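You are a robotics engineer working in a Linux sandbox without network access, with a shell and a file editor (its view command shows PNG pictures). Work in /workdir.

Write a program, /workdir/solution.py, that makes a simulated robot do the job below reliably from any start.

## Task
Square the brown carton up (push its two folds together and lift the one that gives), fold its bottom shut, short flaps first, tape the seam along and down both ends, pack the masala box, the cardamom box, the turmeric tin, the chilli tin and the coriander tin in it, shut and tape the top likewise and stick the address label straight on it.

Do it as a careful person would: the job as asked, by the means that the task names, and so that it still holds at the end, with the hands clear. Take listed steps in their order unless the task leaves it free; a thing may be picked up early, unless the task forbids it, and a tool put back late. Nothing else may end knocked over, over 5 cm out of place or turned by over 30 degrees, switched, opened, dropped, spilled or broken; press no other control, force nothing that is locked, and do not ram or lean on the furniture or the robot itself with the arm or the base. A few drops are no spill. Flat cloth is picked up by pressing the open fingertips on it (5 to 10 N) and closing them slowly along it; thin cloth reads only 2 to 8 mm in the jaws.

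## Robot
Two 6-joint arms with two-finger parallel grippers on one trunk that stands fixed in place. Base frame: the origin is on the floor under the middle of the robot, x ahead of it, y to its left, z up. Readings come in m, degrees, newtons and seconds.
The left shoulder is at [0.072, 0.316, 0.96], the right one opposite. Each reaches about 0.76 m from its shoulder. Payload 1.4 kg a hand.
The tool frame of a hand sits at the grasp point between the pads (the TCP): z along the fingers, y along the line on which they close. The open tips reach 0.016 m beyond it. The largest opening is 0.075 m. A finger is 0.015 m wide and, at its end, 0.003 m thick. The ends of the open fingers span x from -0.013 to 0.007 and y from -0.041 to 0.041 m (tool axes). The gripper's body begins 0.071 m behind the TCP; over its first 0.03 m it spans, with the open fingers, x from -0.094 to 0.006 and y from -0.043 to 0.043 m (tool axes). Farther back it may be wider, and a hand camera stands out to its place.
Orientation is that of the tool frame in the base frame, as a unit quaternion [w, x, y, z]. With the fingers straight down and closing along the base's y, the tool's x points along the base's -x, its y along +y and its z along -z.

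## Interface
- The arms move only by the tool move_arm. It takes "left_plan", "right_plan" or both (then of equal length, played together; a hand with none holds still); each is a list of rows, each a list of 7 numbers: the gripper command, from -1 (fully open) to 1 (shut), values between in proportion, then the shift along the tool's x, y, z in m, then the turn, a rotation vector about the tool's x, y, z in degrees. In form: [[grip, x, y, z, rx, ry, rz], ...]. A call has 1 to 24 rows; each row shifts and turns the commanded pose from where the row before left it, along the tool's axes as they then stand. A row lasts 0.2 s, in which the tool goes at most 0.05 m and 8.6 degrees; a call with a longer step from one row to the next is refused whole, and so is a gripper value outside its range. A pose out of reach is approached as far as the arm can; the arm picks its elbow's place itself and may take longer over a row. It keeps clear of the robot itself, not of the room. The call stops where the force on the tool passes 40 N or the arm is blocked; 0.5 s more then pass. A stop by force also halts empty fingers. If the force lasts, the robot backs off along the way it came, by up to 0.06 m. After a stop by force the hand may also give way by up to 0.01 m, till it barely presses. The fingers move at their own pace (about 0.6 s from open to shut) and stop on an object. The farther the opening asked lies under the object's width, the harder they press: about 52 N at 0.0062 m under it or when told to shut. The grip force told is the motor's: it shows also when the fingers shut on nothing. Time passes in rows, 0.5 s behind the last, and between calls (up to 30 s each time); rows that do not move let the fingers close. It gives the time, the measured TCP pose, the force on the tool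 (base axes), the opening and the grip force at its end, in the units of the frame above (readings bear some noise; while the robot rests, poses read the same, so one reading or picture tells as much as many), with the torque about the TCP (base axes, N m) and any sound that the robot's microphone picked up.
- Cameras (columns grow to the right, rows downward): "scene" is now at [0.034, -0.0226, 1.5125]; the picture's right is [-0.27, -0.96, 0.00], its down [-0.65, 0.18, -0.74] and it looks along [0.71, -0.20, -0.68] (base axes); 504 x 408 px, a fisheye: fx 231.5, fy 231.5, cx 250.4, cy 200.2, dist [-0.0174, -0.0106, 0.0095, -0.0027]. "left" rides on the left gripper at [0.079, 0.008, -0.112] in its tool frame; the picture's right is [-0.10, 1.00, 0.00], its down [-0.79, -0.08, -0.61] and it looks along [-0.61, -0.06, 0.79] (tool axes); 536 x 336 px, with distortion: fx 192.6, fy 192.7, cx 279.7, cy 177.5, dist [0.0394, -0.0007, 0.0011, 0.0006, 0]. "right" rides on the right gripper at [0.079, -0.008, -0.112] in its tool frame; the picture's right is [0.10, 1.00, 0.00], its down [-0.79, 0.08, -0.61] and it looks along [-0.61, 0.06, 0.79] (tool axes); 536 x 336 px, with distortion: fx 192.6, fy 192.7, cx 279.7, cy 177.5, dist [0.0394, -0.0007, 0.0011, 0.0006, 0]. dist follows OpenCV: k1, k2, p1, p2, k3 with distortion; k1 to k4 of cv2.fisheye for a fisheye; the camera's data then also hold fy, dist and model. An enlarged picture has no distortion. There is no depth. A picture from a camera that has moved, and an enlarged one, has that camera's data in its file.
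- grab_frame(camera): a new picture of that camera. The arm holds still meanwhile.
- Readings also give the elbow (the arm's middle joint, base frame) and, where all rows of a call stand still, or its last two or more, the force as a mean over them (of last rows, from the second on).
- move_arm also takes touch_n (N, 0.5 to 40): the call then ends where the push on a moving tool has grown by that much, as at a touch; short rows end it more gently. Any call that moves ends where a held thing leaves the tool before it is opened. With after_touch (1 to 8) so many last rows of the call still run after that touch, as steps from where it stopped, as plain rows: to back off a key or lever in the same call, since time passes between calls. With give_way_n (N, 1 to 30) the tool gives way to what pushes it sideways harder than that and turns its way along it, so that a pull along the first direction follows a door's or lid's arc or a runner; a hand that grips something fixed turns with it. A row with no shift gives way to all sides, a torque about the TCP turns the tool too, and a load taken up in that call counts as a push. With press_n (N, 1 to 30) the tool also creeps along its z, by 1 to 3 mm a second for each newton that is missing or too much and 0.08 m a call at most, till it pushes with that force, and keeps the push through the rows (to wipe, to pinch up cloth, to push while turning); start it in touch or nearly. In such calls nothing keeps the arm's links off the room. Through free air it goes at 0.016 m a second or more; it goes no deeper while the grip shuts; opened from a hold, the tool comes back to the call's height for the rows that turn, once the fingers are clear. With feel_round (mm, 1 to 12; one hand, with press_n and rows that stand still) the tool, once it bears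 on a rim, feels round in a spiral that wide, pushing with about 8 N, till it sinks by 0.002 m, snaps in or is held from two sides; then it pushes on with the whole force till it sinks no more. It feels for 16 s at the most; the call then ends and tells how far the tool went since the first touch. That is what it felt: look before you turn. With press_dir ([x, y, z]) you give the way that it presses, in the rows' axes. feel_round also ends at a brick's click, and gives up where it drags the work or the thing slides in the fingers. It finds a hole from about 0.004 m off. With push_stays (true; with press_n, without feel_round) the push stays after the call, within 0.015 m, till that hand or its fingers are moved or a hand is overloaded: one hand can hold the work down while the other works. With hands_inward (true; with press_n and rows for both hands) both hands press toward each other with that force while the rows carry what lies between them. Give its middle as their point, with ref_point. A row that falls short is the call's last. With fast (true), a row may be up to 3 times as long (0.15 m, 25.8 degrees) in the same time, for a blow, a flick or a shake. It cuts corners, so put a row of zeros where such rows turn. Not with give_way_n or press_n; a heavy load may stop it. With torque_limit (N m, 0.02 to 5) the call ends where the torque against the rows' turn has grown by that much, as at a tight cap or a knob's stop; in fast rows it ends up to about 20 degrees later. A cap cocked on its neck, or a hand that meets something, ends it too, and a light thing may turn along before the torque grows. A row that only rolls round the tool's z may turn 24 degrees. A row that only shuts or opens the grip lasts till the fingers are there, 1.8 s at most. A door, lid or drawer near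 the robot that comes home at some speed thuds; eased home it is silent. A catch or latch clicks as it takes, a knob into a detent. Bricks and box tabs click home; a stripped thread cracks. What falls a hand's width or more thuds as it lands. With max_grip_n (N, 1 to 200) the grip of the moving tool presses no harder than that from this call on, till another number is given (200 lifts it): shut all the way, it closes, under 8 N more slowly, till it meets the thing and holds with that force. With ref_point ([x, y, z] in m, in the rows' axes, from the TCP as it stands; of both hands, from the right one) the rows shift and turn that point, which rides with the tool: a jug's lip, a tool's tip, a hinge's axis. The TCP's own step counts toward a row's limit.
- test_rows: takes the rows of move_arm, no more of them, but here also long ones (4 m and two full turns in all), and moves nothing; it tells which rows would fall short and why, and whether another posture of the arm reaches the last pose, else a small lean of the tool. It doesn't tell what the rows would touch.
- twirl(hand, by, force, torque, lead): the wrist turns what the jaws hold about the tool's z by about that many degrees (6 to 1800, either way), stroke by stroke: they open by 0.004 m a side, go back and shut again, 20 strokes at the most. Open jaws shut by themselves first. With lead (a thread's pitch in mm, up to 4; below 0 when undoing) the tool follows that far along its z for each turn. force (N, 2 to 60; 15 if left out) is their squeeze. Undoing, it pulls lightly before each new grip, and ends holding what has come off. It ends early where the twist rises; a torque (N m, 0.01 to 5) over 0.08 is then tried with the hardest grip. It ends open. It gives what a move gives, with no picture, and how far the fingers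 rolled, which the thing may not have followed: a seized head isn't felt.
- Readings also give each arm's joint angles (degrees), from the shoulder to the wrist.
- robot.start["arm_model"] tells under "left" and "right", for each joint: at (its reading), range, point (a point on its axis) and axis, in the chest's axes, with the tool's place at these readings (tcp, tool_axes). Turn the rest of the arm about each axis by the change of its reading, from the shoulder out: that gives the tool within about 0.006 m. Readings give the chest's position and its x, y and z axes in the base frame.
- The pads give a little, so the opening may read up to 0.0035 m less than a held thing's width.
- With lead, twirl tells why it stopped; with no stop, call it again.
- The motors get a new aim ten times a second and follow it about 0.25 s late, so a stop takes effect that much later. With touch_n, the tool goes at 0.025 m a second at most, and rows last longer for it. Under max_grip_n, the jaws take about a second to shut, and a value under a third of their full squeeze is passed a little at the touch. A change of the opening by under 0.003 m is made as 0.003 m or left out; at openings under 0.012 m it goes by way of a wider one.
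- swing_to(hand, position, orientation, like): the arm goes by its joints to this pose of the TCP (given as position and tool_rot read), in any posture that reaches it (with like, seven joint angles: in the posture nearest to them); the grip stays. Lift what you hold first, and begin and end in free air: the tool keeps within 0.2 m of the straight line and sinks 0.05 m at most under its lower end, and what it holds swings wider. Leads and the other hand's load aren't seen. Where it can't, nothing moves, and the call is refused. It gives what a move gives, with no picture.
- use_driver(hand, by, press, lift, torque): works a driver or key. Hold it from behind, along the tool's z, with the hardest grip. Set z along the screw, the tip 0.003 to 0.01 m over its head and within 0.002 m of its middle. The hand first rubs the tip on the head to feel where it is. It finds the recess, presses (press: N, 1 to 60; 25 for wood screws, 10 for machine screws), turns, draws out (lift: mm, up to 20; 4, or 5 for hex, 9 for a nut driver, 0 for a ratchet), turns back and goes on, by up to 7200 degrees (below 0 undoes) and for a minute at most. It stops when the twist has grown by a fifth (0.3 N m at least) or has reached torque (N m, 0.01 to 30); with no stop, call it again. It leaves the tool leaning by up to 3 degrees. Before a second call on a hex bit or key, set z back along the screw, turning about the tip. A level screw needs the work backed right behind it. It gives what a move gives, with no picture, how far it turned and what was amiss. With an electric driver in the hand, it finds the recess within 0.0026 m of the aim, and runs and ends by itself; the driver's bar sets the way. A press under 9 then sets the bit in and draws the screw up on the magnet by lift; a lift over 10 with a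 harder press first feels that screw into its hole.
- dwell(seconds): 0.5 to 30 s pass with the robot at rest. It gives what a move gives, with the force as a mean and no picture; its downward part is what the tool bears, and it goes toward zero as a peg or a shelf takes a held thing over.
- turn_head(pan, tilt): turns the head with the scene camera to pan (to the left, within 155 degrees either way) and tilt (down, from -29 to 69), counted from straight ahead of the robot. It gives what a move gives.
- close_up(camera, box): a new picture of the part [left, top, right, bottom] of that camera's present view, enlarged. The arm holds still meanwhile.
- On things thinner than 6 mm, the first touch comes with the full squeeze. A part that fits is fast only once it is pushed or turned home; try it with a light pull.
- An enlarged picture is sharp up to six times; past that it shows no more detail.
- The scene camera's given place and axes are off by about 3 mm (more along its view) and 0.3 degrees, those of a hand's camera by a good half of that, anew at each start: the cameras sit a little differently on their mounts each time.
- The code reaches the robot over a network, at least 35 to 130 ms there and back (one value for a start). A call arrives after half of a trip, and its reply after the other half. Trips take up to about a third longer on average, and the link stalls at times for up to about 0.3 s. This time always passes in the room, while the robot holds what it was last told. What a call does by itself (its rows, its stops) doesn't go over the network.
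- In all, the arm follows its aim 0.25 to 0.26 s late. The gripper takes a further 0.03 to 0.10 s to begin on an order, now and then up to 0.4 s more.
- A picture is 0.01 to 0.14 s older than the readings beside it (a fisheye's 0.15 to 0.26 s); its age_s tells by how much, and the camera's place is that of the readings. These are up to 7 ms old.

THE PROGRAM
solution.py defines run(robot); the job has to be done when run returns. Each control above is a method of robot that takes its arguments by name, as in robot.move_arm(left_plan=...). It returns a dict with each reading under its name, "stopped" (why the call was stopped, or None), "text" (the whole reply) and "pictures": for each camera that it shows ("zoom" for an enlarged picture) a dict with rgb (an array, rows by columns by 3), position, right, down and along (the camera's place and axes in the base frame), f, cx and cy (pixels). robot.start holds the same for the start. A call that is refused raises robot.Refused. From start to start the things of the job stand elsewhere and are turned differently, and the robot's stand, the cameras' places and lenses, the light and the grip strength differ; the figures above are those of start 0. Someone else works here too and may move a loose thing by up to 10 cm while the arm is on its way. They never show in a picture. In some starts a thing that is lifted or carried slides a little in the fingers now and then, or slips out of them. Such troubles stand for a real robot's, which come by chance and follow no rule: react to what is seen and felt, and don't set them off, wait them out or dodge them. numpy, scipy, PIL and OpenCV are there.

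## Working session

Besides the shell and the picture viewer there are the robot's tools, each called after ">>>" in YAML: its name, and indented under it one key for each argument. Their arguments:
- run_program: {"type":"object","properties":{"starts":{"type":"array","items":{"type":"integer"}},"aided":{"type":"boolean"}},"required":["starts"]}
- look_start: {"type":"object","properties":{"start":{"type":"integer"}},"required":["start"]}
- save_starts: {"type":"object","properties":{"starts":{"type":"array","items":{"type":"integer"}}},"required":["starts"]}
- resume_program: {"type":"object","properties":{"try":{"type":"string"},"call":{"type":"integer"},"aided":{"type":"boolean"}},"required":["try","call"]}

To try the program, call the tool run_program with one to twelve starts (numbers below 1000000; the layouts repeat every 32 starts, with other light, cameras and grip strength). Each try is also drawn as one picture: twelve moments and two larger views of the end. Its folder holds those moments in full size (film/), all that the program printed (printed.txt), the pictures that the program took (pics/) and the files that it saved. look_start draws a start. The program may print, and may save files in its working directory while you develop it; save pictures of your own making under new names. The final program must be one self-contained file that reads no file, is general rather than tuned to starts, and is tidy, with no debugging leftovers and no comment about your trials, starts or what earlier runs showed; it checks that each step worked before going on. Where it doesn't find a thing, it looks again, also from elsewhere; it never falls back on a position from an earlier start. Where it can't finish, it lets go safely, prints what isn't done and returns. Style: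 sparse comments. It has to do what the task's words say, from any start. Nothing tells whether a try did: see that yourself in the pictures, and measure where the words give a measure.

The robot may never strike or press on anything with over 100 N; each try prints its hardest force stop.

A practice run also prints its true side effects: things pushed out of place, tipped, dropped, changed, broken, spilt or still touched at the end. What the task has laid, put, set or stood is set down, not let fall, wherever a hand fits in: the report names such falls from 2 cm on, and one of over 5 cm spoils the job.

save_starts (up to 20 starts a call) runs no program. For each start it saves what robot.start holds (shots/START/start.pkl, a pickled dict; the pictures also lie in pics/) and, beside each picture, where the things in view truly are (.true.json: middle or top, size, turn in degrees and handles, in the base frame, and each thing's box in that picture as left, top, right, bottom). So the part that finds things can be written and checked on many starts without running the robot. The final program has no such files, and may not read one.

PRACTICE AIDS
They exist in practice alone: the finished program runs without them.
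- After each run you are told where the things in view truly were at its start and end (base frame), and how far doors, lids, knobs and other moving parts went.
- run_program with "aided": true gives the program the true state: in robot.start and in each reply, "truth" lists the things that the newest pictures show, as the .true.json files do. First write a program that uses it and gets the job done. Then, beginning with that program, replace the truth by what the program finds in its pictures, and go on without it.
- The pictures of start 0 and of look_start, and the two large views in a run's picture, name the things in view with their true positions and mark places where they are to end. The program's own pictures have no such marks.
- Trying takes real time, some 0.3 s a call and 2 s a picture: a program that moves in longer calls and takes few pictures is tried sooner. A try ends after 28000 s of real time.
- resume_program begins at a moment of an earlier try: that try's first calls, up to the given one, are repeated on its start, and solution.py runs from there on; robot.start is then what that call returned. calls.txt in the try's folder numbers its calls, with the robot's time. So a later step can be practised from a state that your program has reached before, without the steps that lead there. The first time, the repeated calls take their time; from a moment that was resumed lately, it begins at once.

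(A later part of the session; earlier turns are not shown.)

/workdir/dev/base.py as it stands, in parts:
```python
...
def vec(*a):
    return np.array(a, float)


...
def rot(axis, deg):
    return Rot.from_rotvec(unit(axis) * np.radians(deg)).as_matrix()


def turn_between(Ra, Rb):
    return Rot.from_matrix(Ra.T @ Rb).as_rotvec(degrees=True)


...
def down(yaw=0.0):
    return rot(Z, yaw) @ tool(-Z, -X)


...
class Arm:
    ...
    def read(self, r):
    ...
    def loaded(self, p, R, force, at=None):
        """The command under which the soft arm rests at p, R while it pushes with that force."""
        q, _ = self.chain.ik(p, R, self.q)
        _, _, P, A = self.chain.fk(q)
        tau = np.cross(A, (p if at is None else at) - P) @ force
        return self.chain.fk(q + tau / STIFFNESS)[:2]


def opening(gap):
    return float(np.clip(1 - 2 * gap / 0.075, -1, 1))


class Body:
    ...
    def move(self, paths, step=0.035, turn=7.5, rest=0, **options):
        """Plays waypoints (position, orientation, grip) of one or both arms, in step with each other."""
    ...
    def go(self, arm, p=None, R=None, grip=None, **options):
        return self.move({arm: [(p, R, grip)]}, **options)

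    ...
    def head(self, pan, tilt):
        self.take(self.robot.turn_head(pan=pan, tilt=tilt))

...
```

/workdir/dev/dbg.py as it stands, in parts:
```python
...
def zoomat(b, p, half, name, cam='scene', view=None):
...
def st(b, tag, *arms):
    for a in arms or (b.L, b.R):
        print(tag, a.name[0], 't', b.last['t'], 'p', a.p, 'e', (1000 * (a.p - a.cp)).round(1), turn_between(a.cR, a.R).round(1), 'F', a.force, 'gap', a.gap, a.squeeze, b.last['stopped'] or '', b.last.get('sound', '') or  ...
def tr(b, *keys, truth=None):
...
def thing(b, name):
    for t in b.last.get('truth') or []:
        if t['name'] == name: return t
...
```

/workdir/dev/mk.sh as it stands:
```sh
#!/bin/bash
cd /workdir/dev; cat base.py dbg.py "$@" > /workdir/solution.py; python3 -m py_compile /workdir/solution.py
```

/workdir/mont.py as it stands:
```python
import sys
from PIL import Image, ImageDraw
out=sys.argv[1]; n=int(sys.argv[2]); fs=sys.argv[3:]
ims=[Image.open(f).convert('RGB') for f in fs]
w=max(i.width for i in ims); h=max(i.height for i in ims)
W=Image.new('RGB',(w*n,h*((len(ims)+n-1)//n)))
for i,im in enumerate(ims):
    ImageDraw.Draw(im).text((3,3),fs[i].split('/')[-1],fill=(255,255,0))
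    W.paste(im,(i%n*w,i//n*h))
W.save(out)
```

View /tmp/a.png

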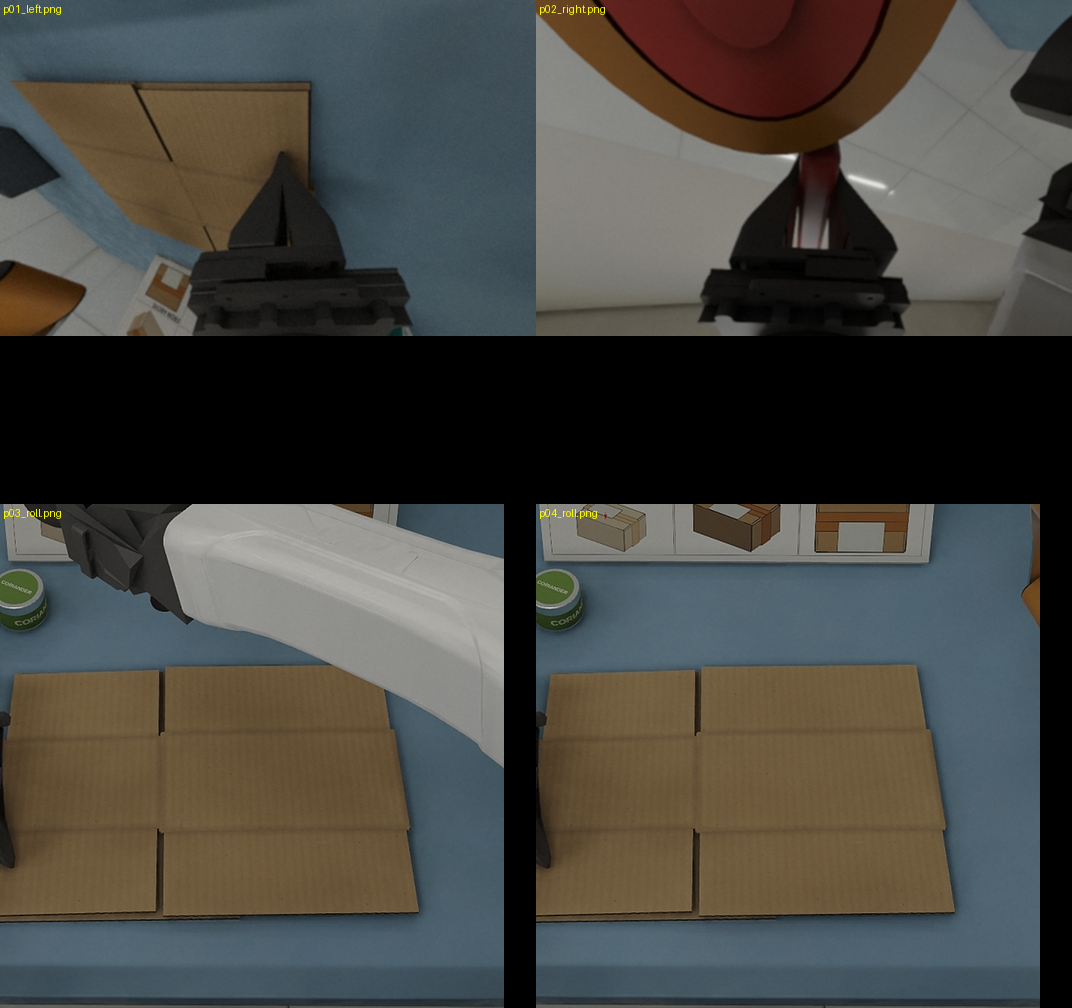

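```bash
cd /workdir; ls runs/01[0-3]*/p*.png | tr '\n' ' '; for r in 010_start4 011_start28 012_start28 013_start28; do echo; echo == $r; cut -c1-170 runs/$r/printed.txt | grep -v '^down' | head -22; done; python3 mont.py /tmp/a.png 2 runs/009_start4/p0[1-4]*.png
```

```text
runs/010_start4/p01_L.png runs/010_start4/p02_R.png runs/010_start4/p03_arc.png runs/010_start4/p04_arc.png runs/010_start4/p05_arc.png runs/010_start4/p06_arc.png runs/010_start4/p07_arc.png runs/010_start4/p08_arc.png runs/010_start4/p09_free.png runs/010_start4/p10_free.png runs/011_start28/p01_L.png runs/011_start28/p02_R.png runs/011_start28/p03_arc.png runs/011_start28/p04_arc.png runs/011_start28/p05_arc.png runs/011_start28/p06_arc.png runs/011_start28/p07_arc.png runs/011_start28/p08_arc.png runs/011_start28/p09_arc.png runs/011_start28/p10_free.png runs/011_start28/p11_free.png runs/012_start28/p01_arc.png runs/012_start28/p02_arc.png runs/012_start28/p03_arc.png runs/012_start28/p04_arc.png runs/013_start28/p01_arc.png runs/013_start28/p02_arc.png runs/013_start28/p03_arc.png runs/013_start28/p04_arc.png 
== 010_start4
above l t 3.9 p [0.4112 0.202  0.7782] e [-3.8  2.   3.2] [-0.6  0.8  0.2] F [-0.4  0.   1.5] gap 0.0 41.6  
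above r t 3.9 p [ 0.4011 -0.1969  0.7778] e [-3.9  0.1  2.8] [ 0.1  1.  -0.6] F [-0.3 -0.2  2.1] gap 0.0 34.3  
touch l t 5.3 p [0.4134 0.1992 0.7604] e [-1.6 -0.8  5.4] [0.5 0.5 0.2] F [-2.6  0.9  9.2] gap 0.0 40.8  
touch r t 6.8 p [ 0.4034 -0.1964  0.7574] e [-1.6  0.6  2.4] [-0.3  0.2 -0.6] F [ 0.3 -0.2  0.8] gap 0.0 33.8  
in l t 9.0 p [0.4152 0.189  0.7586] e [ 0.2 -3.   3.6] [1.2 0.2 0.4] F [-2.7  0.6  5.5] gap 0.0 40.8  
in r t 9.0 p [ 0.4059 -0.1843  0.7571] e [ 0.9 -1.3  1.1] [-0.  -0.4 -0.7] F [-3.1 -1.7  0.7] gap 0.0 34.3  
   truth: bbf=0; brown carton [0.415, 0.078, 0.742] yaw -90.0 tilt 0; bw=178; lbf=0; ltf=0; lw=2; rbf=-0; rw=2
arc10 l t 10.3 p [0.4152 0.1889 0.7585] e [ 0.2 -3.1  3.5] [1.2 0.1 0.4] F [-3.7  0.3  4.7] gap 0.0 41.0  
arc10 r t 10.3 p [ 0.4058 -0.1786  0.778 ] e [ 0.8 -1.9 -1.4] [ 1.  -0.1  0.5] F [ 2.6  1.  -1.4] gap 0.0 33.5  
   truth: bbf=0; brown carton [0.415, 0.08, 0.742] yaw -90.0 tilt 0; bw=178; lbf=0; ltf=0; lw=2; rbf=-0; rw=2
arc20 l t 12.0 p [0.4152 0.1889 0.7585] e [ 0.2 -3.1  3.5] [1.2 0.1 0.4] F [-3.5 -0.4  4.6] gap 0.0 40.5  
arc20 r t 12.0 p [ 0.4079 -0.1721  0.801 ] e [ 2.9 -2.1 -1.2] [ 0.7 -0.2  0.5] F [ 4.2  0.7 -2. ] gap 0.0 33.7  
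   truth: bbf=0; brown carton [0.415, 0.08, 0.742] yaw -90.0 tilt 0; bw=178; lbf=0; ltf=0; lw=2; rbf=-0; rw=2
arc35 l t 13.7 p [0.4152 0.189  0.7584] e [ 0.2 -3.   3.4] [1.2 0.1 0.4] F [-3.4 -0.6  3.9] gap 0.0 41.4  
arc35 r t 13.7 p [ 0.404  -0.1543  0.8304] e [-1.  -2.4 -3. ] [1.2 0.4 0.5] F [ 4.3  1.6 -1.1] gap 0.0 34.1  
   truth: bbf=0; brown carton [0.415, 0.08, 0.742] yaw -90.0 tilt 0; bw=178; fbf=0; lbf=0; ltf=0; lw=2; rbf=-0; rw=2
arc50 l t 15.4 p [0.4152 0.189  0.7584] e [ 0.2 -3.   3.4] [1.2 0.1 0.4] F [-1.7  0.4  4.6] gap 0.0 40.9  
arc50 r t 15.4 p [ 0.4037 -0.1287  0.8556] e [-1.3 -3.3 -3.8] [ 1.4  0.3 -0.1] F [ 4.   0.7 -0.7] gap 0.0 34.0  
   truth: brown carton [0.415, 0.08, 0.742] yaw -90.0 tilt 0; bw=178; fbf=0; ftf=0; lbf=0; ltf=0; lw=2; rbf=-0; rw=2
arc70 l t 17.7 p [0.4152 0.1891 0.7583] e [ 0.2 -2.9  3.3] [1.2 0.1 0.4] F [-3.7 -0.2  4.6] gap 0.0 40.7  
arc70 r t 17.7 p [ 0.4038 -0.0838  0.8794] e [-1.2 -3.5 -3.5] [ 0.9  0.2 -0. ] F [ 1.6 -0.4 -0.8] gap 0.0 33.7  
   truth: bbf=0; brown carton [0.415, 0.08, 0.742] yaw -90.0 tilt 0; bw=178; fbf=0; ftf=0; lbf=0; ltf=0; lw=2; rw=2

== 011_start28
above l t 3.7 p [0.4032 0.2064 0.7765] e [-1.8  1.4  1.5] [-0.8  0.9  0. ] F [-0.7  0.3  1.2] gap 0.0 44.7  
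above r t 3.7 p [ 0.3999 -0.1984  0.7795] e [-5.1 -1.4  4.5] [ 0.6  0.8 -0.3] F [-0.5  0.1  1.9] gap 0.0 38.6  
in r t 7.5 p [ 0.403  -0.1952  0.7559] e [-2.  -2.2  3.9] [ 0.3  0.2 -0.7] F [-2.5 -2.6  7.9] gap 0.0 37.4  
      L [0.4042 0.1996 0.7513] [0.5 8.7 8.8]
   truth: bbf=0; brown carton [0.415, 0.075, 0.742] yaw -90.0 tilt 0; bw=178; lbf=0; ltf=0; lw=2; rbf=-0; rw=2
in r t 8.4 p [ 0.4029 -0.1946  0.7556] e [-2.1 -5.6  3.6] [ 0.8  0.2 -0.8] F [-0.3 -3.  10.9] gap 0.0 37.9  
      L [0.4045 0.1994 0.7513] [0.8 7.5 8.6]
   truth: bbf=0; brown carton [0.415, 0.075, 0.742] yaw -90.0 tilt 0; bw=178; lbf=0; ltf=0; lw=2; rbf=-0; rw=2
in r t 9.4 p [ 0.4028 -0.1935  0.7554] e [-2.2 -8.5  3.4] [ 1.9  0.2 -1.1] F [-2.4 -5.2 11.5] gap 0.0 38.1  
      L [0.4045 0.1991 0.7513] [0.4 7.8 8. ]
   truth: bbf=0; brown carton [0.415, 0.075, 0.742] yaw -90.0 tilt 0; bw=178; lbf=0; ltf=0; lw=2; rbf=-0; rw=2
in r t 10.3 p [ 0.4028 -0.1928  0.7557] e [ -2.2 -11.8   3.7] [ 2.6  0.2 -1.5] F [-1.5 -6.1  9.7] gap 0.0 38.3  
      L [0.4045 0.1989 0.7513] [0.2 6.8 7.7]
   truth: bbf=0; brown carton [0.415, 0.075, 0.742] yaw -90.0 tilt 0; bw=178; lbf=0; ltf=0; lw=2; rbf=-0; rw=2
in r t 11.3 p [ 0.4026 -0.1923  0.7554] e [ -2.4 -15.3   3.4] [ 3.7  0.2 -1.7] F [-2.7 -7.5 10.4] gap 0.0 38.3  
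      L [0.4043 0.1986 0.7514] [0.4 7.  7.7]
   truth: bbf=0; brown carton [0.415, 0.075, 0.742] yaw -90.0 tilt 0; bw=178; lbf=0; ltf=0; lw=2; rbf=-0; rw=2
in r t 12.3 p [ 0.4027 -0.1915  0.7555] e [ -2.3 -18.5   3.5] [ 4.3  0.1 -2. ] F [-1.8 -8.  10.2] gap 0.0 38.1  
      L [0.4044 0.1984 0.7514] [0.2 5.8 7.2]
   truth: bbf=0; brown carton [0.415, 0.075, 0.742] yaw -90.0 tilt 0; bw=178; lbf=0; ltf=0; lw=2; rbf=-0; rw=2
in r t 13.2 p [ 0.4025 -0.1874  0.7557] e [ -2.5 -18.4   3.7] [ 4.6  0.1 -1.9] F [-3.1 -7.6  9.2] gap 0.0 37.8  
      L [0.4043 0.1983 0.7514] [0.4 5.4 6.6]

== 012_start28
   truth: bbf=0; brown carton [0.414, 0.122, 0.742] yaw -89.0 tilt 0; bw=178; lbf=0; ltf=0; lw=2; rbf=-0; rw=2
0.004 1 R [ 0.4117 -0.1284  0.7576] [-2.9 -6.3  5.3] L [0.4148 0.2537 0.7509] [-2.   0.9  4. ] 2.0 0
0.004 2 R [ 0.4122 -0.1269  0.7562] [ -1.  -11.9   9.1] L [0.4149 0.2525 0.7504] [-1.5  7.3  9.3] 2.0 0
0.004 3 R [ 0.4115 -0.1261  0.7552] [ -0.7 -16.5  18.4] L [0.4147 0.2514 0.75  ] [-2.1 14.3 13.9] 2.0 0
0.004 4 R [ 0.411  -0.1245  0.7546] [  2.7 -25.5  25.5] L [0.4144 0.2498 0.7493] [-3.2 22.2 19.3] 2.0 0
   [t=18.3] STOP stopped in row 2 (right hand): the force on the tool passed its limit at 47 N (the readings are from after the stop); the commanded pose is now the measu
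0.004 5 R [ 0.4115 -0.1275  0.756 ] [ 0.3 -5.2  7.3] L [0.4147 0.2525 0.7505] [-0.6  9.2  6.7] 2.0 0
   [t=20.3] STOP stopped in row 8 (right hand): the force on the tool passed its limit at 45 N (the readings are from after the stop); the commanded pose is now the measu
0.004 6 R [ 0.4117 -0.1278  0.756 ] [ 1.  -6.3  8.8] L [0.4148 0.2529 0.7506] [-0.2  8.4  7.4] 2.1 0
0.006 1 R [ 0.4098 -0.1307  0.7574] [ -0.4 -11.7   7. ] L [0.415  0.2503 0.7504] [-1.2  4.   5.2] 2.0 0
0.006 2 R [ 0.4094 -0.1296  0.7566] [ -0.5 -17.   11.7] L [0.4148 0.2488 0.7501] [-1.4 12.   9.5] 2.0 0
0.006 3 R [ 0.409  -0.1288  0.7556] [ -2.3 -23.4  20. ] L [0.4146 0.2475 0.7495] [-2.4 17.7 17.1] 2.0 0
   [t=29.3] STOP stopped in row 2 (right hand): the force on the tool passed its limit at 41 N (the readings are from after the stop); the commanded pose is now the measu
0.006 4 R [ 0.4095 -0.1319  0.7564] [ 0.3 -7.2  7.2] L [0.4149 0.2496 0.7507] [2.3 8.1 6.1] 2.0 0
   [t=31.5] STOP stopped in row 9 (right hand): the force on the tool passed its limit at 46 N (the readings are from after the stop); the commanded pose is now the measu
0.006 5 R [ 0.4094 -0.1316  0.7562] [-1.3 -6.   6.7] L [0.415  0.2493 0.7505] [-0.6  6.6  5. ] 2.0 0
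   [t=33.8] STOP stopped in row 9 (right hand): the force on the tool passed its limit at 48 N (the readings are from after the stop); the commanded pose is now the measu
0.006 6 R [ 0.4093 -0.1315  0.7562] [ 0.5 -7.4  8.5] L [0.415  0.2491 0.7505] [1.2 8.  5.6] 2.0 0
0.008 1 R [ 0.4117 -0.1322  0.7602] [ -1.3 -13.1   8.4] L [0.4145 0.2491 0.7507] [2.1 7.3 3.2] 2.0 0
0.008 2 R [ 0.411  -0.131   0.7582] [  1.4 -15.9  10. ] L [0.4145 0.2483 0.7501] [ 2.9 11.8  8.9] 2.0 0
0.008 3 R [ 0.4102 -0.1296  0.7576] [  1.5 -22.   18.5] L [0.4144 0.2469 0.7494] [ 0.  17.9 14.3] 2.0 0
0.008 4 R [ 0.4098 -0.1283  0.7553] [  3.5 -28.   26.8] L [0.4144 0.2463 0.7491] [-0.7 19.  17.7] 2.0 0

== 013_start28
   truth: bbf=0; brown carton [0.414, 0.121, 0.742] yaw -89.0 tilt 0; bw=178; lbf=0; ltf=0; lw=2; rbf=-0; rw=2
0.762 4 R [ 0.4147 -0.1286  0.7637] [-2.5 -4.6  2.3] [-1. -0. -1.] L [0.4135 0.2539 0.7516] [0.1 3.8 1. ] 2.0 0
0.762 8 R [ 0.4147 -0.1269  0.7643] [ 2.  -7.2  4.2] [-1. -0. -1.] L [0.414  0.2532 0.7524] [2.1 8.1 1.2] 2.0 0
0.762 12 R [ 0.4148 -0.126   0.7645] [ -3.  -11.3   2.1] [-1. -0. -1.] L [0.4143 0.2525 0.7523] [-1.4  7.5  2.9] 2.0 0
0.762 16 R [ 0.4171 -0.1249  0.7651] [  3.9 -13.9   1.7] [-2. -1. -1.] L [0.4137 0.2516 0.7524] [-2.4 12.2  3.5] 2.0 0
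0.762 20 R [ 0.419  -0.1232  0.7654] [  4.8 -17.7   1.6] [-2. -1. -1.] L [0.4135 0.2517 0.7534] [ 1.8 17.5  2.1] 2.0 0
0.762 24 R [ 0.4198 -0.122   0.7658] [ -2.3 -21.6   0.8] [-2. -1. -1.] L [0.4121 0.2507 0.7533] [ 3.8 22.3  0.2] 2.0 0
0.762 28 R [ 0.4217 -0.1208  0.7672] [ -3.9 -24.2   0.5] [-2. -1. -1.] L [0.4126 0.2498 0.7539] [ 0.3 24.6 -1.8] 2.4 0
0.764 4 R [ 0.412  -0.1296  0.7642] [ 4.7 -6.6  0. ] [-0.  1. -0.] L [0.4131 0.2524 0.7514] [4.  4.4 1.5] 2.0 0
0.764 8 R [ 0.4134 -0.1281  0.7646] [ 2.1 -6.8 -1.2] [-1.  0. -0.] L [0.4164 0.2523 0.7524] [-1.8  5.7  0.7] 2.0 0
0.764 12 R [ 0.4141 -0.127   0.765 ] [ 3.4 -9.8  0.4] [-1.  0. -0.] L [0.4151 0.2517 0.7525] [-0.5  8.3  1. ] 2.0 0
0.764 16 R [ 0.4151 -0.1257  0.7652] [  0.2 -13.   -0.9] [-1. -0. -1.] L [0.4147 0.251  0.7528] [-0.6 13.  -0.5] 2.0 0
0.764 20 R [ 0.4157 -0.1244  0.7657] [  3.7 -16.6  -2.1] [-1. -0. -1.] L [0.4144 0.2503 0.7535] [-3.6 15.3  1.1] 2.1 0
0.764 24 R [ 0.418  -0.1232  0.7667] [  2.6 -19.7  -0.6] [-2. -1. -1.] L [0.4135 0.2497 0.7537] [-3.2 18.5  0.5] 2.3 0
0.764 28 R [ 0.4213 -0.1219  0.7684] [ -1.3 -24.   -0.1] [-2. -1. -1.] L [0.4125 0.2491 0.754 ] [ 1.4 23.9  1.2] 2.9 0
0.76 4 R [ 0.4141 -0.1288  0.7612] [ 1.6 -7.   3.4] [-1.  0. -1.] L [0.414  0.2537 0.7519] [0.3 4.5 0.8] 2.0 0
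0.76 8 R [ 0.4145 -0.1281  0.7605] [-4.5 -8.4  2.3] [-1.  0. -0.] L [0.4141 0.2527 0.7524] [-2.6  5.1  1.5] 2.0 0
0.76 12 R [ 0.4145 -0.1265  0.7609] [  3.9 -12.7   4.5] [-1. -0. -0.] L [0.413  0.2516 0.7528] [ 3.2 12.3  2. ] 2.0 0
0.76 16 R [ 0.4149 -0.1256  0.761 ] [ -3.5 -17.1   3.8] [-1. -0. -1.] L [0.4131 0.2511 0.7534] [-0.2 14.2  2.1] 2.0 0
0.76 20 R [ 0.416  -0.1241  0.7614] [ -0.9 -19.4   4. ] [-2. -0. -1.] L [0.413  0.2501 0.7534] [ 0.8 19.   0.6] 2.0 0
0.76 24 R [ 0.4177 -0.1233  0.7622] [  0.6 -22.3   0.9] [-2. -1. -1.] L [0.4124 0.2497 0.7538] [-1.5 21.3  0.6] 2.0 0
0.76 28 R [ 0.4208 -0.1216  0.7634] [ -3.7 -24.9   1.7] [-2. -1. -1.] L [0.4121 0.2493 0.7539] [-2.4 22.9  0.3] 2.2 0
```

View /tmp/a.png

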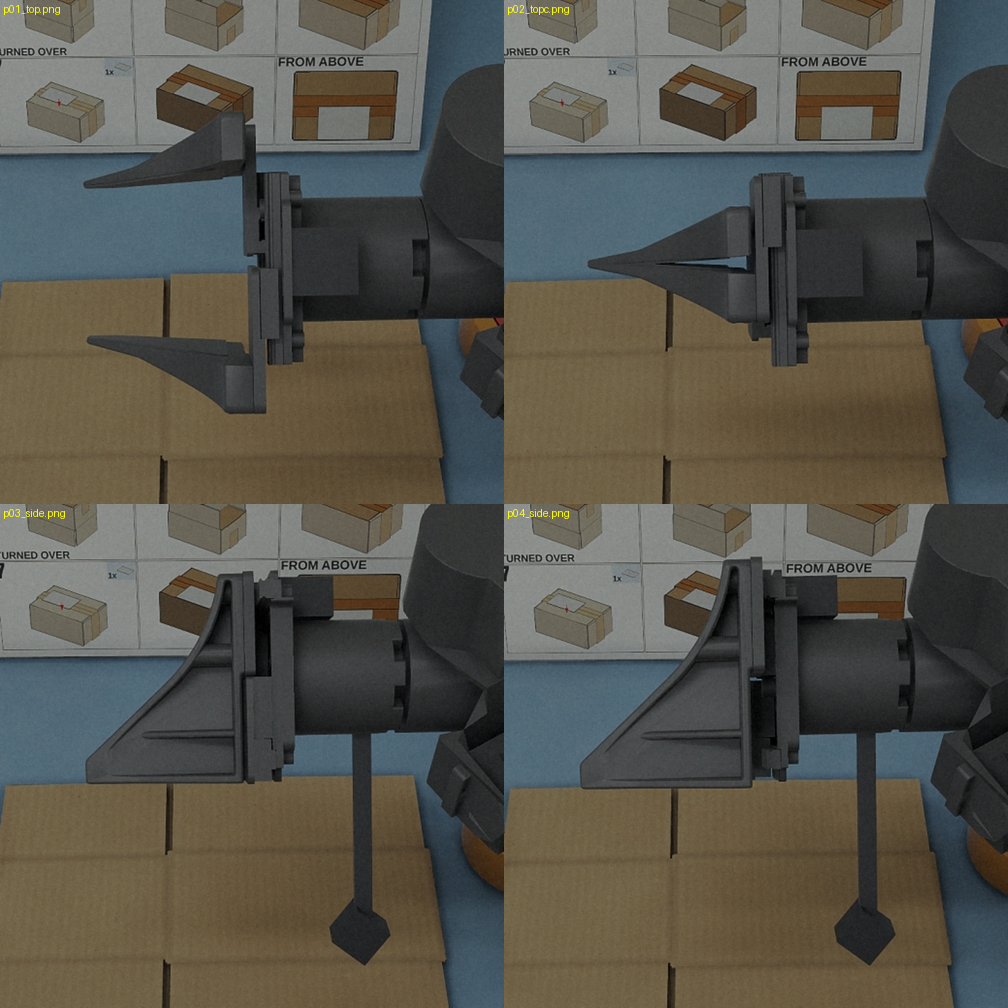

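```bash
cd /workdir/dev; cat > e9.py <<'EOF'
def run(robot):
    b = Body(robot); L, R = b.L, b.R
    b.head(0, 58)
    RL = rot(X, -40) @ rot(Y, -5) @ down(); RR = rot(X, 5) @ rot(Y, -5) @ down()
    b.move({L: [(vec(0.415, 0.255, 0.85), RL, 1), (vec(0.415, 0.255, 0.775),)], R: [(vec(0.415, -0.197, 0.86), RR, 1), (vec(0.415, -0.197, 0.775),)]})
    b.move({L: [(vec(0.415, 0.255, 0.751),)], R: [(vec(0.415, -0.197, 0.757),)]}, step=0.005); st(b, 'down')
    b.go(R, R.cp + 0.06 * Y, step=0.008); tr(b, 'now', 'brown carton')
    l = L.cp.copy()
    def ang():
        w = thing(b, 'brown carton left wall') or thing(b, 'brown carton right wall')
        return w and w['now']
    for tilt in (15, 5, 30, 15):
        RR = rot(X, tilt) @ rot(Y, -5) @ down()
        tip = vec(0.415, -0.128, 0.742) - 0.016 * RR[:, 2]
        b.move({R: [(tip - 0.02 * Y, RR)], L: [(l, RL)]}, step=0.01)
        b.move({R: [R.loaded(tip, RR, 8 * Y)], L: [L.loaded(l, RL, -8 * Y - 3 * Z)]}, step=0.005, turn=2)
        tip[1] = R.p[1]
        for F in (10, 13, 16, 20, 24, 28):
            b.move({R: [R.loaded(tip + 0.018 * Z, RR, F * Y)], L: [L.loaded(l, RL, -F * Y - 3 * Z)]}, step=0.005, turn=2, rest=1)
            print(tilt, F, 'R', R.p, R.force, turn_between(RR, R.R).round(), 'L', L.p, L.force, ang(), thing(b, 'brown carton')['foot_top_z'])
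            if ang() > 5: break
        b.move({R: [R.loaded(tip, RR, 4 * Y)], L: [(l, RL)]}, step=0.01)
EOF
./mk.sh e9.py
```

```text
(no output)
```

>>> run_program:
  starts: [28]
  aided: true

```text
start 28: the program ran to its end; ended at 67 s after 40 calls; force stops 0; side effects: spice carton back is still touched; spice carton left is still touched; picture: runs/019_start28/film.png
truly, at the start (base frame, m): brown carton middle [0.415, 0.075, 0.742], turned -90.0 degrees; masala box middle [0.49, 0.444, 0.758], turned -144.0 degrees; brown carton inside top [0.37, 0.075, 0.818], turned -90.0 degrees; cardamom box middle [0.553, 0.277, 0.758], turned 27.0 degrees; turmeric tin middle [0.27, 0.364, 0.76], turned -55.0 degrees; chilli tin middle [0.374, 0.37, 0.76], turned 18.0 degrees; coriander tin middle [0.624, 0.187, 0.76], turned -115.0 degrees; address label middle [0.405, -0.43, 0.815], turned -90.0 degrees; label feeder middle [0.431, -0.43, 0.777], turned -90.0 degrees; red tape gun middle [0.438, -0.281, 0.769], turned 2.0 degrees; brown carton left bottom flap middle [0.33, 0.11, 0.748], turned to 0.0 degrees (shut 90.0, open 0.0); brown carton left wall middle [0.415, 0.11, 0.748], turned to 2.0 degrees (shut 90.0, open 0.0); brown carton front bottom flap middle [0.326, 0.075, 0.742], turned to 0.0 degrees (shut 90.0, open 0.0); brown carton left top flap middle [0.5, 0.11, 0.748], turned to 0.0 degrees (shut 90.0, open 0.0); brown carton right bottom flap middle [0.33, -0.11, 0.744], turned to -0.0 degrees (shut 90.0, open 0.0); brown carton front top flap middle [0.504, 0.075, 0.742], turned to 0.0 degrees (shut 90.0, open 0.0)
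truly, at the end (base frame, m): brown carton middle [0.417, 0.162, 0.742], turned -91.0 degrees; masala box middle [0.49, 0.444, 0.758], turned -144.0 degrees; brown carton inside top [0.372, 0.162, 0.819], turned -91.0 degrees; cardamom box middle [0.558, 0.298, 0.758], turned 9.0 degrees; turmeric tin middle [0.27, 0.364, 0.76], turned -55.0 degrees; chilli tin middle [0.374, 0.37, 0.76], turned 18.0 degrees; coriander tin middle [0.624, 0.187, 0.76], turned -115.0 degrees; brown carton left wall middle [0.417, 0.197, 0.749], turned to 2.0 degrees (shut 90.0, open 0.0); brown carton right wall middle [0.414, -0.023, 0.744], turned to 2.0 degrees (shut 90.0, open 0.0); brown carton left bottom flap middle [0.332, 0.198, 0.749], turned to 0.0 degrees (shut 90.0, open 0.0); brown carton left top flap middle [0.502, 0.196, 0.749], turned to 0.0 degrees (shut 90.0, open 0.0); brown carton back wall middle [0.415, 0.012, 0.751], turned to 178.0 degrees (shut 90.0, open 0.0); brown carton right bottom flap middle [0.33, -0.022, 0.744], turned to -0.0 degrees (shut 90.0, open 0.0); brown carton front bottom flap middle [0.328, 0.163, 0.742], turned to 0.0 degrees (shut 90.0, open 0.0); brown carton front top flap middle [0.506, 0.161, 0.742], turned to 0.1 degrees (shut 90.0, open 0.0); brown carton back top flap middle [0.504, 0.011, 0.751], turned to 0.1 degrees (shut 90.0, open 0.0)
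truly, parts that move: brown carton left bottom flap turns from 90 (shut) to 0 (open) degrees: 0 at the start, 0 to 0 on the way, 0 at the end; brown carton left wall turns from 90 (shut) to 0 (open) degrees: 2 at the start, 2 to 2 on the way, 2 at the end; brown carton front bottom flap turns from 90 (shut) to 0 (open) degrees: 0 at the start, 0 to 0 on the way, 0 at the end; brown carton left top flap turns from 90 (shut) to 0 (open) degrees: 0 at the start, 0 to 0 on the way, 0 at the end; brown carton right bottom flap turns from 90 (shut) to 0 (open) degrees: -0 at the start, -0 to -0 on the way, -0 at the end; brown carton front top flap turns from 90 (shut) to 0 (open) degrees: 0 at the start, 0 to 0.1 on the way, 0.1 at the end; brown carton right wall turns from 90 (shut) to 0 (open) degrees: 2 at the start, 2 to 2 on the way, 2 at the end; brown carton back wall turns from 90 (shut) to 0 (open) degrees: 178 at the start, 178 to 178 on the way, 178 at the end
.4  -1.4] [-2. -1. -1.] L [0.4153 0.2479 0.7559] [ 1.8 21.   1.9] 2.0 [0.74, 0.751]
15 28 R [ 0.4225 -0.1172  0.7768] [ -3.  -25.6   0.7] [-2. -2. -1.] L [0.4148 0.2472 0.7562] [ 3.1 26.5  2.9] 2.0 [0.74, 0.751]
5 10 R [ 0.4186 -0.1196  0.7727] [  0.7 -11.1  -3.1] [-1. -1. -1.] L [0.415  0.2501 0.7547] [-2.8  7.9  4. ] 2.0 [0.74, 0.749]
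5 13 R [ 0.419  -0.1189  0.7738] [  1.8 -12.9  -2.2] [-1. -1. -1.] L [0.4147 0.2495 0.7549] [ 3.  12.   5.1] 2.0 [0.74, 0.75]
5 16 R [ 0.419  -0.1186  0.7737] [  5.1 -12.4  -1.3] [-1. -1. -1.] L [0.4147 0.2488 0.7551] [-1.1 12.9  4.2] 2.0 [0.74, 0.75]
5 20 R [ 0.42   -0.1167  0.7743] [ -0.9 -19.   -1.4] [-2. -1. -1.] L [0.4149 0.2481 0.7558] [ 1.6 17.9  2.1] 2.0 [0.74, 0.75]
5 24 R [ 0.4226 -0.1146  0.7754] [ -2.  -22.7   0.3] [-2. -2. -1.] L [0.4147 0.2478 0.756 ] [-0.3 20.9  1. ] 2.0 [0.74, 0.751]
5 28 R [ 0.4243 -0.1128  0.7753] [  3.  -25.3  -0.7] [-2. -2. -1.] L [0.4151 0.2471 0.7564] [-3.2 25.6  1.1] 2.0 [0.74, 0.75]
30 10 R [ 0.4167 -0.1289  0.7723] [  5.  -10.6  -2.9] [-1. -1. -1.] L [0.4147 0.2493 0.7554] [-0.8  9.1  3.4] 2.0 [0.74, 0.749]
30 13 R [ 0.417  -0.128   0.7731] [  1.7 -11.7   0.1] [-1. -1. -1.] L [0.4143 0.249  0.7557] [-1.6 11.6  3.3] 2.0 [0.74, 0.749]
30 16 R [ 0.4153 -0.0998  0.7907] [ 0.7 -1.5 -2.9] [-10.   1.  -0.] L [0.4112 0.2308 0.7685] [-1.7  0.   2.1] 2.0 [0.74, 0.743]
30 20 R [ 0.4163 -0.0897  0.7999] [ 3.9  0.  -0.6] [-14.   1.   0.] L [0.4077 0.2213 0.7756] [-2.4 -0.7  0.7] 2.0 [0.74, 0.743]
30 24 R [ 0.4162 -0.0815  0.8069] [ 3.8  1.3 -2.3] [-17.   1.   0.] L [0.4058 0.2139 0.7826] [2.1 1.5 0.1] 2.0 [0.74, 0.743]
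30 28 R [ 0.416  -0.0743  0.814 ] [ 2.5 -0.1 -2.1] [-20.   2.  -0.] L [0.405  0.2077 0.7901] [-3.4 -0.6  0.7] 2.0 [0.74, 0.743]
15 10 R [ 0.4238 -0.0815  0.783 ] [ 0.7 -0.3 -3. ] [-9. -2. -0.] L [0.414  0.2391 0.7602] [-3.7 -1.4  1.4] 2.0 [0.74, 0.743]
15 13 R [ 0.4244 -0.0736  0.7883] [-1.7 -0.5 -0.7] [-11.  -1.   0.] L [0.4113 0.2342 0.7636] [ 0.6  0.4 -0.9] 2.0 [0.74, 0.743]
15 16 R [ 0.4267 -0.0657  0.7919] [-1.1 -0.4 -1. ] [-13.  -2.   0.] L [0.4089 0.2287 0.768 ] [-1.1  0.7  0.1] 2.0 [0.74, 0.743]
15 20 R [ 0.4273 -0.0541  0.7984] [ 1.4  0.  -2.1] [-17.  -2.   0.] L [0.4082 0.2223 0.7763] [-3.6 -0.9  2.5] 2.0 [0.74, 0.743]
15 24 R [ 0.4286 -0.0428  0.806 ] [ 0.2 -1.1 -1.8] [-20.  -2.  -0.] L [0.4043 0.214  0.7819] [-1.7  0.2 -0.7] 2.0 [0.74, 0.743]
15 28 R [ 0.4307 -0.0321  0.813 ] [-0.7 -0.8 -1.4] [-24.  -2.  -0.] L [0.4055 0.2072 0.7903] [-1.5 -0.6  0.6] 2.0 [0.74, 0.743]
```

```bash
cd /workdir/dev; python3 - <<'EOF'
s=open('e9.py').read()
s=s.replace("-8 * Y - 3 * Z","-8 * Y - 10 * Z").replace("-F * Y - 3 * Z","-F * Y - (8 + 0.3 * F) * Z").replace("(15, 5, 30, 15)","(5, 15, 10)").replace("0.018 * Z","0.022 * Z")
s=s.replace("print(tilt, F, 'R', R.p, R.force, turn_between(RR, R.R).round(), 'L', L.p, L.force,","print(tilt, F, 'R', R.p[1:], R.force[1:], 'L', L.p[1:], L.force[1:],")
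open('e9.py','w').write(s)
EOF
./mk.sh e9.py
```

```text
(no output)
```

>>> run_program:
  starts: [28]
  aided: true

```text
start 28: the program ran to its end; ended at 47 s after 27 calls; force stops 0; side effects: spice carton is still touched; spice carton back is still touched; picture: runs/020_start28/film.png
truly, at the start (base frame, m): brown carton middle [0.415, 0.075, 0.742], turned -90.0 degrees; masala box middle [0.49, 0.444, 0.758], turned -144.0 degrees; brown carton inside top [0.37, 0.075, 0.818], turned -90.0 degrees; cardamom box middle [0.553, 0.277, 0.758], turned 27.0 degrees; turmeric tin middle [0.27, 0.364, 0.76], turned -55.0 degrees; chilli tin middle [0.374, 0.37, 0.76], turned 18.0 degrees; coriander tin middle [0.624, 0.187, 0.76], turned -115.0 degrees; address label middle [0.405, -0.43, 0.815], turned -90.0 degrees; label feeder middle [0.431, -0.43, 0.777], turned -90.0 degrees; red tape gun middle [0.438, -0.281, 0.769], turned 2.0 degrees; brown carton left bottom flap middle [0.33, 0.11, 0.748], turned to 0.0 degrees (shut 90.0, open 0.0); brown carton left wall middle [0.415, 0.11, 0.748], turned to 2.0 degrees (shut 90.0, open 0.0); brown carton front bottom flap middle [0.326, 0.075, 0.742], turned to 0.0 degrees (shut 90.0, open 0.0); brown carton left top flap middle [0.5, 0.11, 0.748], turned to 0.0 degrees (shut 90.0, open 0.0); brown carton right bottom flap middle [0.33, -0.11, 0.744], turned to -0.0 degrees (shut 90.0, open 0.0); brown carton front top flap middle [0.504, 0.075, 0.742], turned to 0.0 degrees (shut 90.0, open 0.0)
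truly, at the end (base frame, m): brown carton middle [0.415, 0.138, 0.744], turned -90.0 degrees; masala box middle [0.49, 0.444, 0.758], turned -144.0 degrees; brown carton inside top [0.371, 0.137, 0.821], turned -90.0 degrees; cardamom box middle [0.554, 0.285, 0.758], turned 20.0 degrees; turmeric tin middle [0.27, 0.364, 0.76], turned -55.0 degrees; chilli tin middle [0.374, 0.37, 0.76], turned 18.0 degrees; coriander tin middle [0.624, 0.187, 0.76], turned -115.0 degrees; brown carton right wall middle [0.415, -0.047, 0.743], turned to 2.0 degrees (shut 90.0, open 0.0); brown carton left wall middle [0.415, 0.173, 0.752], turned to 2.0 degrees (shut 90.0, open 0.0); brown carton back wall middle [0.415, -0.012, 0.75], turned to 178.0 degrees (shut 90.0, open 0.0); brown carton left top flap middle [0.5, 0.173, 0.752], turned to -0.0 degrees (shut 90.0, open 0.0); brown carton right bottom flap middle [0.33, -0.046, 0.743], turned to 0.4 degrees (shut 90.0, open 0.0); brown carton left bottom flap middle [0.331, 0.174, 0.752], turned to -0.0 degrees (shut 90.0, open 0.0); brown carton back top flap middle [0.504, -0.012, 0.75], turned to -0.0 degrees (shut 90.0, open 0.0); brown carton back bottom flap middle [0.326, -0.012, 0.75], turned to -0.0 degrees (shut 90.0, open 0.0); brown carton front top flap middle [0.504, 0.138, 0.744], turned to 0.1 degrees (shut 90.0, open 0.0)
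truly, parts that move: brown carton left bottom flap turns from 90 (shut) to 0 (open) degrees: 0 at the start, 0 to 0 on the way, -0 at the end; brown carton left wall turns from 90 (shut) to 0 (open) degrees: 2 at the start, 2 to 8.8 on the way, 2 at the end; brown carton front bottom flap turns from 90 (shut) to 0 (open) degrees: 0 at the start, 0 to 0 on the way, 0 at the end; brown carton left top flap turns from 90 (shut) to 0 (open) degrees: 0 at the start, 0 to 0 on the way, -0 at the end; brown carton right bottom flap turns from 90 (shut) to 0 (open) degrees: -0 at the start, -0 to 0.4 on the way, 0.4 at the end; brown carton front top flap turns from 90 (shut) to 0 (open) degrees: 0 at the start, 0 to 0.1 on the way, 0.1 at the end; brown carton right wall turns from 90 (shut) to 0 (open) degrees: 2 at the start, 2 to 8.8 on the way, 2 at the end; brown carton back wall turns from 90 (shut) to 0 (open) degrees: 178 at the start, 171.2 to 178 on the way, 178 at the end
down l t 5.3 p [0.4142 0.2554 0.752 ] e [-0.8  0.4  1. ] [-0.6  0.3 -0.6] F [-0.7  0.9  2.6] gap 0.0 44.8  
down r t 5.3 p [ 0.4145 -0.1966  0.76  ] e [-0.5  0.4  3. ] [ 0.3 -0.  -0.6] F [-0.6  0.3  3.1] gap 0.0 38.1  
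   truth: bbf=0; brown carton [0.414, 0.122, 0.742] yaw -89.0 tilt 0; bw=178; lbf=0; ltf=0; lw=2; rbf=-0; rw=2
5 10 R [-0.1161  0.7772] [-11.8  -2.4] L [0.2546 0.7491] [ 9.2 10.1] 2.0 [0.74, 0.753]
5 13 R [-0.1149  0.7783] [-14.9  -1.1] L [0.2542 0.7495] [11.6  9.7] 2.0 [0.74, 0.754]
5 16 R [-0.1142  0.7789] [-13.1  -1.2] L [0.2537 0.7493] [12.5  8.6] 2.0 [0.74, 0.754]
5 20 R [-0.113   0.7795] [-18.5   1.4] L [0.2527 0.7496] [18.4 11.2] 2.0 [0.74, 0.754]
5 24 R [-0.1106  0.7799] [-20.5   1. ] L [0.2525 0.7498] [17.5  9.9] 8.8 [0.74, 0.744]
15 10 R [-0.119   0.7777] [-11.8  -2.6] L [0.2549 0.749 ] [7.1 8.7] 2.0 [0.743, 0.752]
15 13 R [-0.1183  0.7787] [-13.5  -1.8] L [0.2541 0.749 ] [8.2 9. ] 2.0 [0.743, 0.753]
15 16 R [-0.1176  0.7793] [-17.5  -0.6] L [0.2532 0.7495] [14.9 10.6] 2.0 [0.743, 0.753]
15 20 R [-0.1166  0.7798] [-16.2   0.3] L [0.2524 0.7494] [14.9  9.7] 2.0 [0.743, 0.753]
15 24 R [-0.1144  0.7797] [-22.6  -0.5] L [0.2515 0.7497] [18.5  9.6] 8.1 [0.74, 0.747]
10 10 R [-0.1173  0.7769] [-10.5  -4.2] L [0.254  0.7488] [6.6 7.1] 2.0 [0.743, 0.752]
10 13 R [-0.1167  0.7779] [-13.1  -1. ] L [0.2534 0.7494] [9.7 7.4] 2.0 [0.743, 0.752]
10 16 R [-0.1159  0.7774] [-13.8  -1. ] L [0.2531 0.7496] [14.4 10.4] 2.0 [0.743, 0.752]
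10 20 R [-0.1142  0.7792] [-17.2  -1. ] L [0.2524 0.7497] [14.6  8. ] 7.9 [0.74, 0.747]
```

```bash
cd /workdir/dev; cat > e10.py <<'EOF'
def run(robot):
    b = Body(robot); L, R = b.L, b.R
    b.head(0, 58)
    x = 0.405
    RL = rot(X, -40) @ rot(Y, -5) @ down(); RR = rot(X, 8) @ rot(Y, -5) @ down()
    l = vec(x, 0.212, 0.751)
    b.move({L: [(l + 0.1 * Z, RL, 1), (l + 0.024 * Z,)], R: [(vec(x, -0.199, 0.86), RR, 1), (vec(x, -0.199, 0.775),)]})
    b.move({L: [(l,)], R: [(vec(x, -0.199, 0.757),)]}, step=0.005)
    b.go(R, R.cp + 0.02 * Y, step=0.008); tr(b, 'now', 'brown carton')
    def ang():
        w = thing(b, 'brown carton left wall') or thing(b, 'brown carton right wall')
        return w and w['now']
    def hold(F): return [L.loaded(l, RL, -F * Y - (8 + 0.3 * F) * Z)]
    tip = R.cp.copy()
    b.move({R: [R.loaded(tip, RR, 8 * Y)], L: hold(8)}, step=0.005, turn=2)
    tip[1] = R.p[1]
    for F in (12, 18, 22, 26, 30):
        b.move({R: [R.loaded(tip + 0.025 * Z, RR, F * Y)], L: hold(F)}, step=0.005, turn=2, rest=1)
        print(F, 'R', R.p[1:], R.force[1:], 'L', L.p[1:], L.force[1:], ang(), thing(b, 'brown carton')['foot_top_z'])
        if ang() > 5: break
    def fold(th):
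        a = np.radians(th); return tip + vec(0, 0.15 * (1 - np.cos(a)), 0.15 * np.sin(a) - 0.005)
    for th in (25, 45, 70, 85):
        b.move({R: [R.loaded(fold(th), RR, 5 * Y)], L: hold(5)}, step=0.008, turn=3, rest=1)
        print(th, 'R', R.p[1:], R.force[1:], 'L', L.p[1:], L.force[1:], ang(), thing(b, 'brown carton')['foot_top_z'])
    b.move({R: [(fold(60), RR), (fold(40),), (fold(20) - 0.02 * Y,)], L: hold(2)}, step=0.01); tr(b, 'now', 'brown carton')
    zoomat(b, vec(0.4, 0.05, 0.8), 70, 'free'); tr(b, 'now', 'brown carton', truth=b.truth)
    c = thing(b, 'brown carton')['centre']; th0 = ang()
    B = vec(x, c[1] - 0.11, 0.7435)
    RF = rot(X, 15) @ rot(Y, -10) @ down()
    def corner(th):
        a = np.radians(th); return B + vec(0, -0.15 * np.cos(a) - 0.002, 0.15 * np.sin(a) + 0.003)
    def hook(th, dz=0.0):
        return corner(th) - 0.0045 * RF[:, 2] + 0.02 * RF[:, 1] + dz * Z
    b.move({R: [(R.cp + 0.08 * Z,), (hook(th0, 0.03) - 0.01 * Y, RF, opening(0.04)), (hook(th0) - 0.01 * Y,)]}, step=0.015)
    for th in (45, 65, 85):
        b.move({R: [R.loaded(hook(th), RF, 3 * Y - (th - 45) / 8 * Z)], L: hold(3)}, step=0.008, turn=3, rest=1)
        print(th, 'R', R.p[1:], R.force[1:], 'L', L.p[1:], L.force[1:], ang(), thing(b, 'brown carton')['centre'])
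    b.move({L: [(l + vec(0, 0.04, 0.04), RL), (l + vec(0, 0.12, 0.18),)]}); tr(b, 'now', 'brown carton')
    for th in (105, 125, 145):
        b.move({R: [R.loaded(hook(th), RF, 2 * Y - 5 * Z)]}, step=0.008, turn=3, rest=1)
        zoomat(b, vec(0.4, 0.1, 0.8), 70, 'over'); b.last['truth'] = b.truth
        print(th, 'R', R.p[1:], R.force[1:], ang(), thing(b, 'brown carton')['centre'])
    b.move({R: [(hook(120), RF), (hook(95, 0.005),), (hook(75, 0.01),), (hook(75, 0.06) - 0.15 * Y,)]}, step=0.01)
    zoomat(b, vec(0.4, 0.05, 0.8), 70, 'free'); tr(b, 'now', 'brown carton', truth=b.truth)
EOF
./mk.sh e10.py
```

```text
(no output)
```

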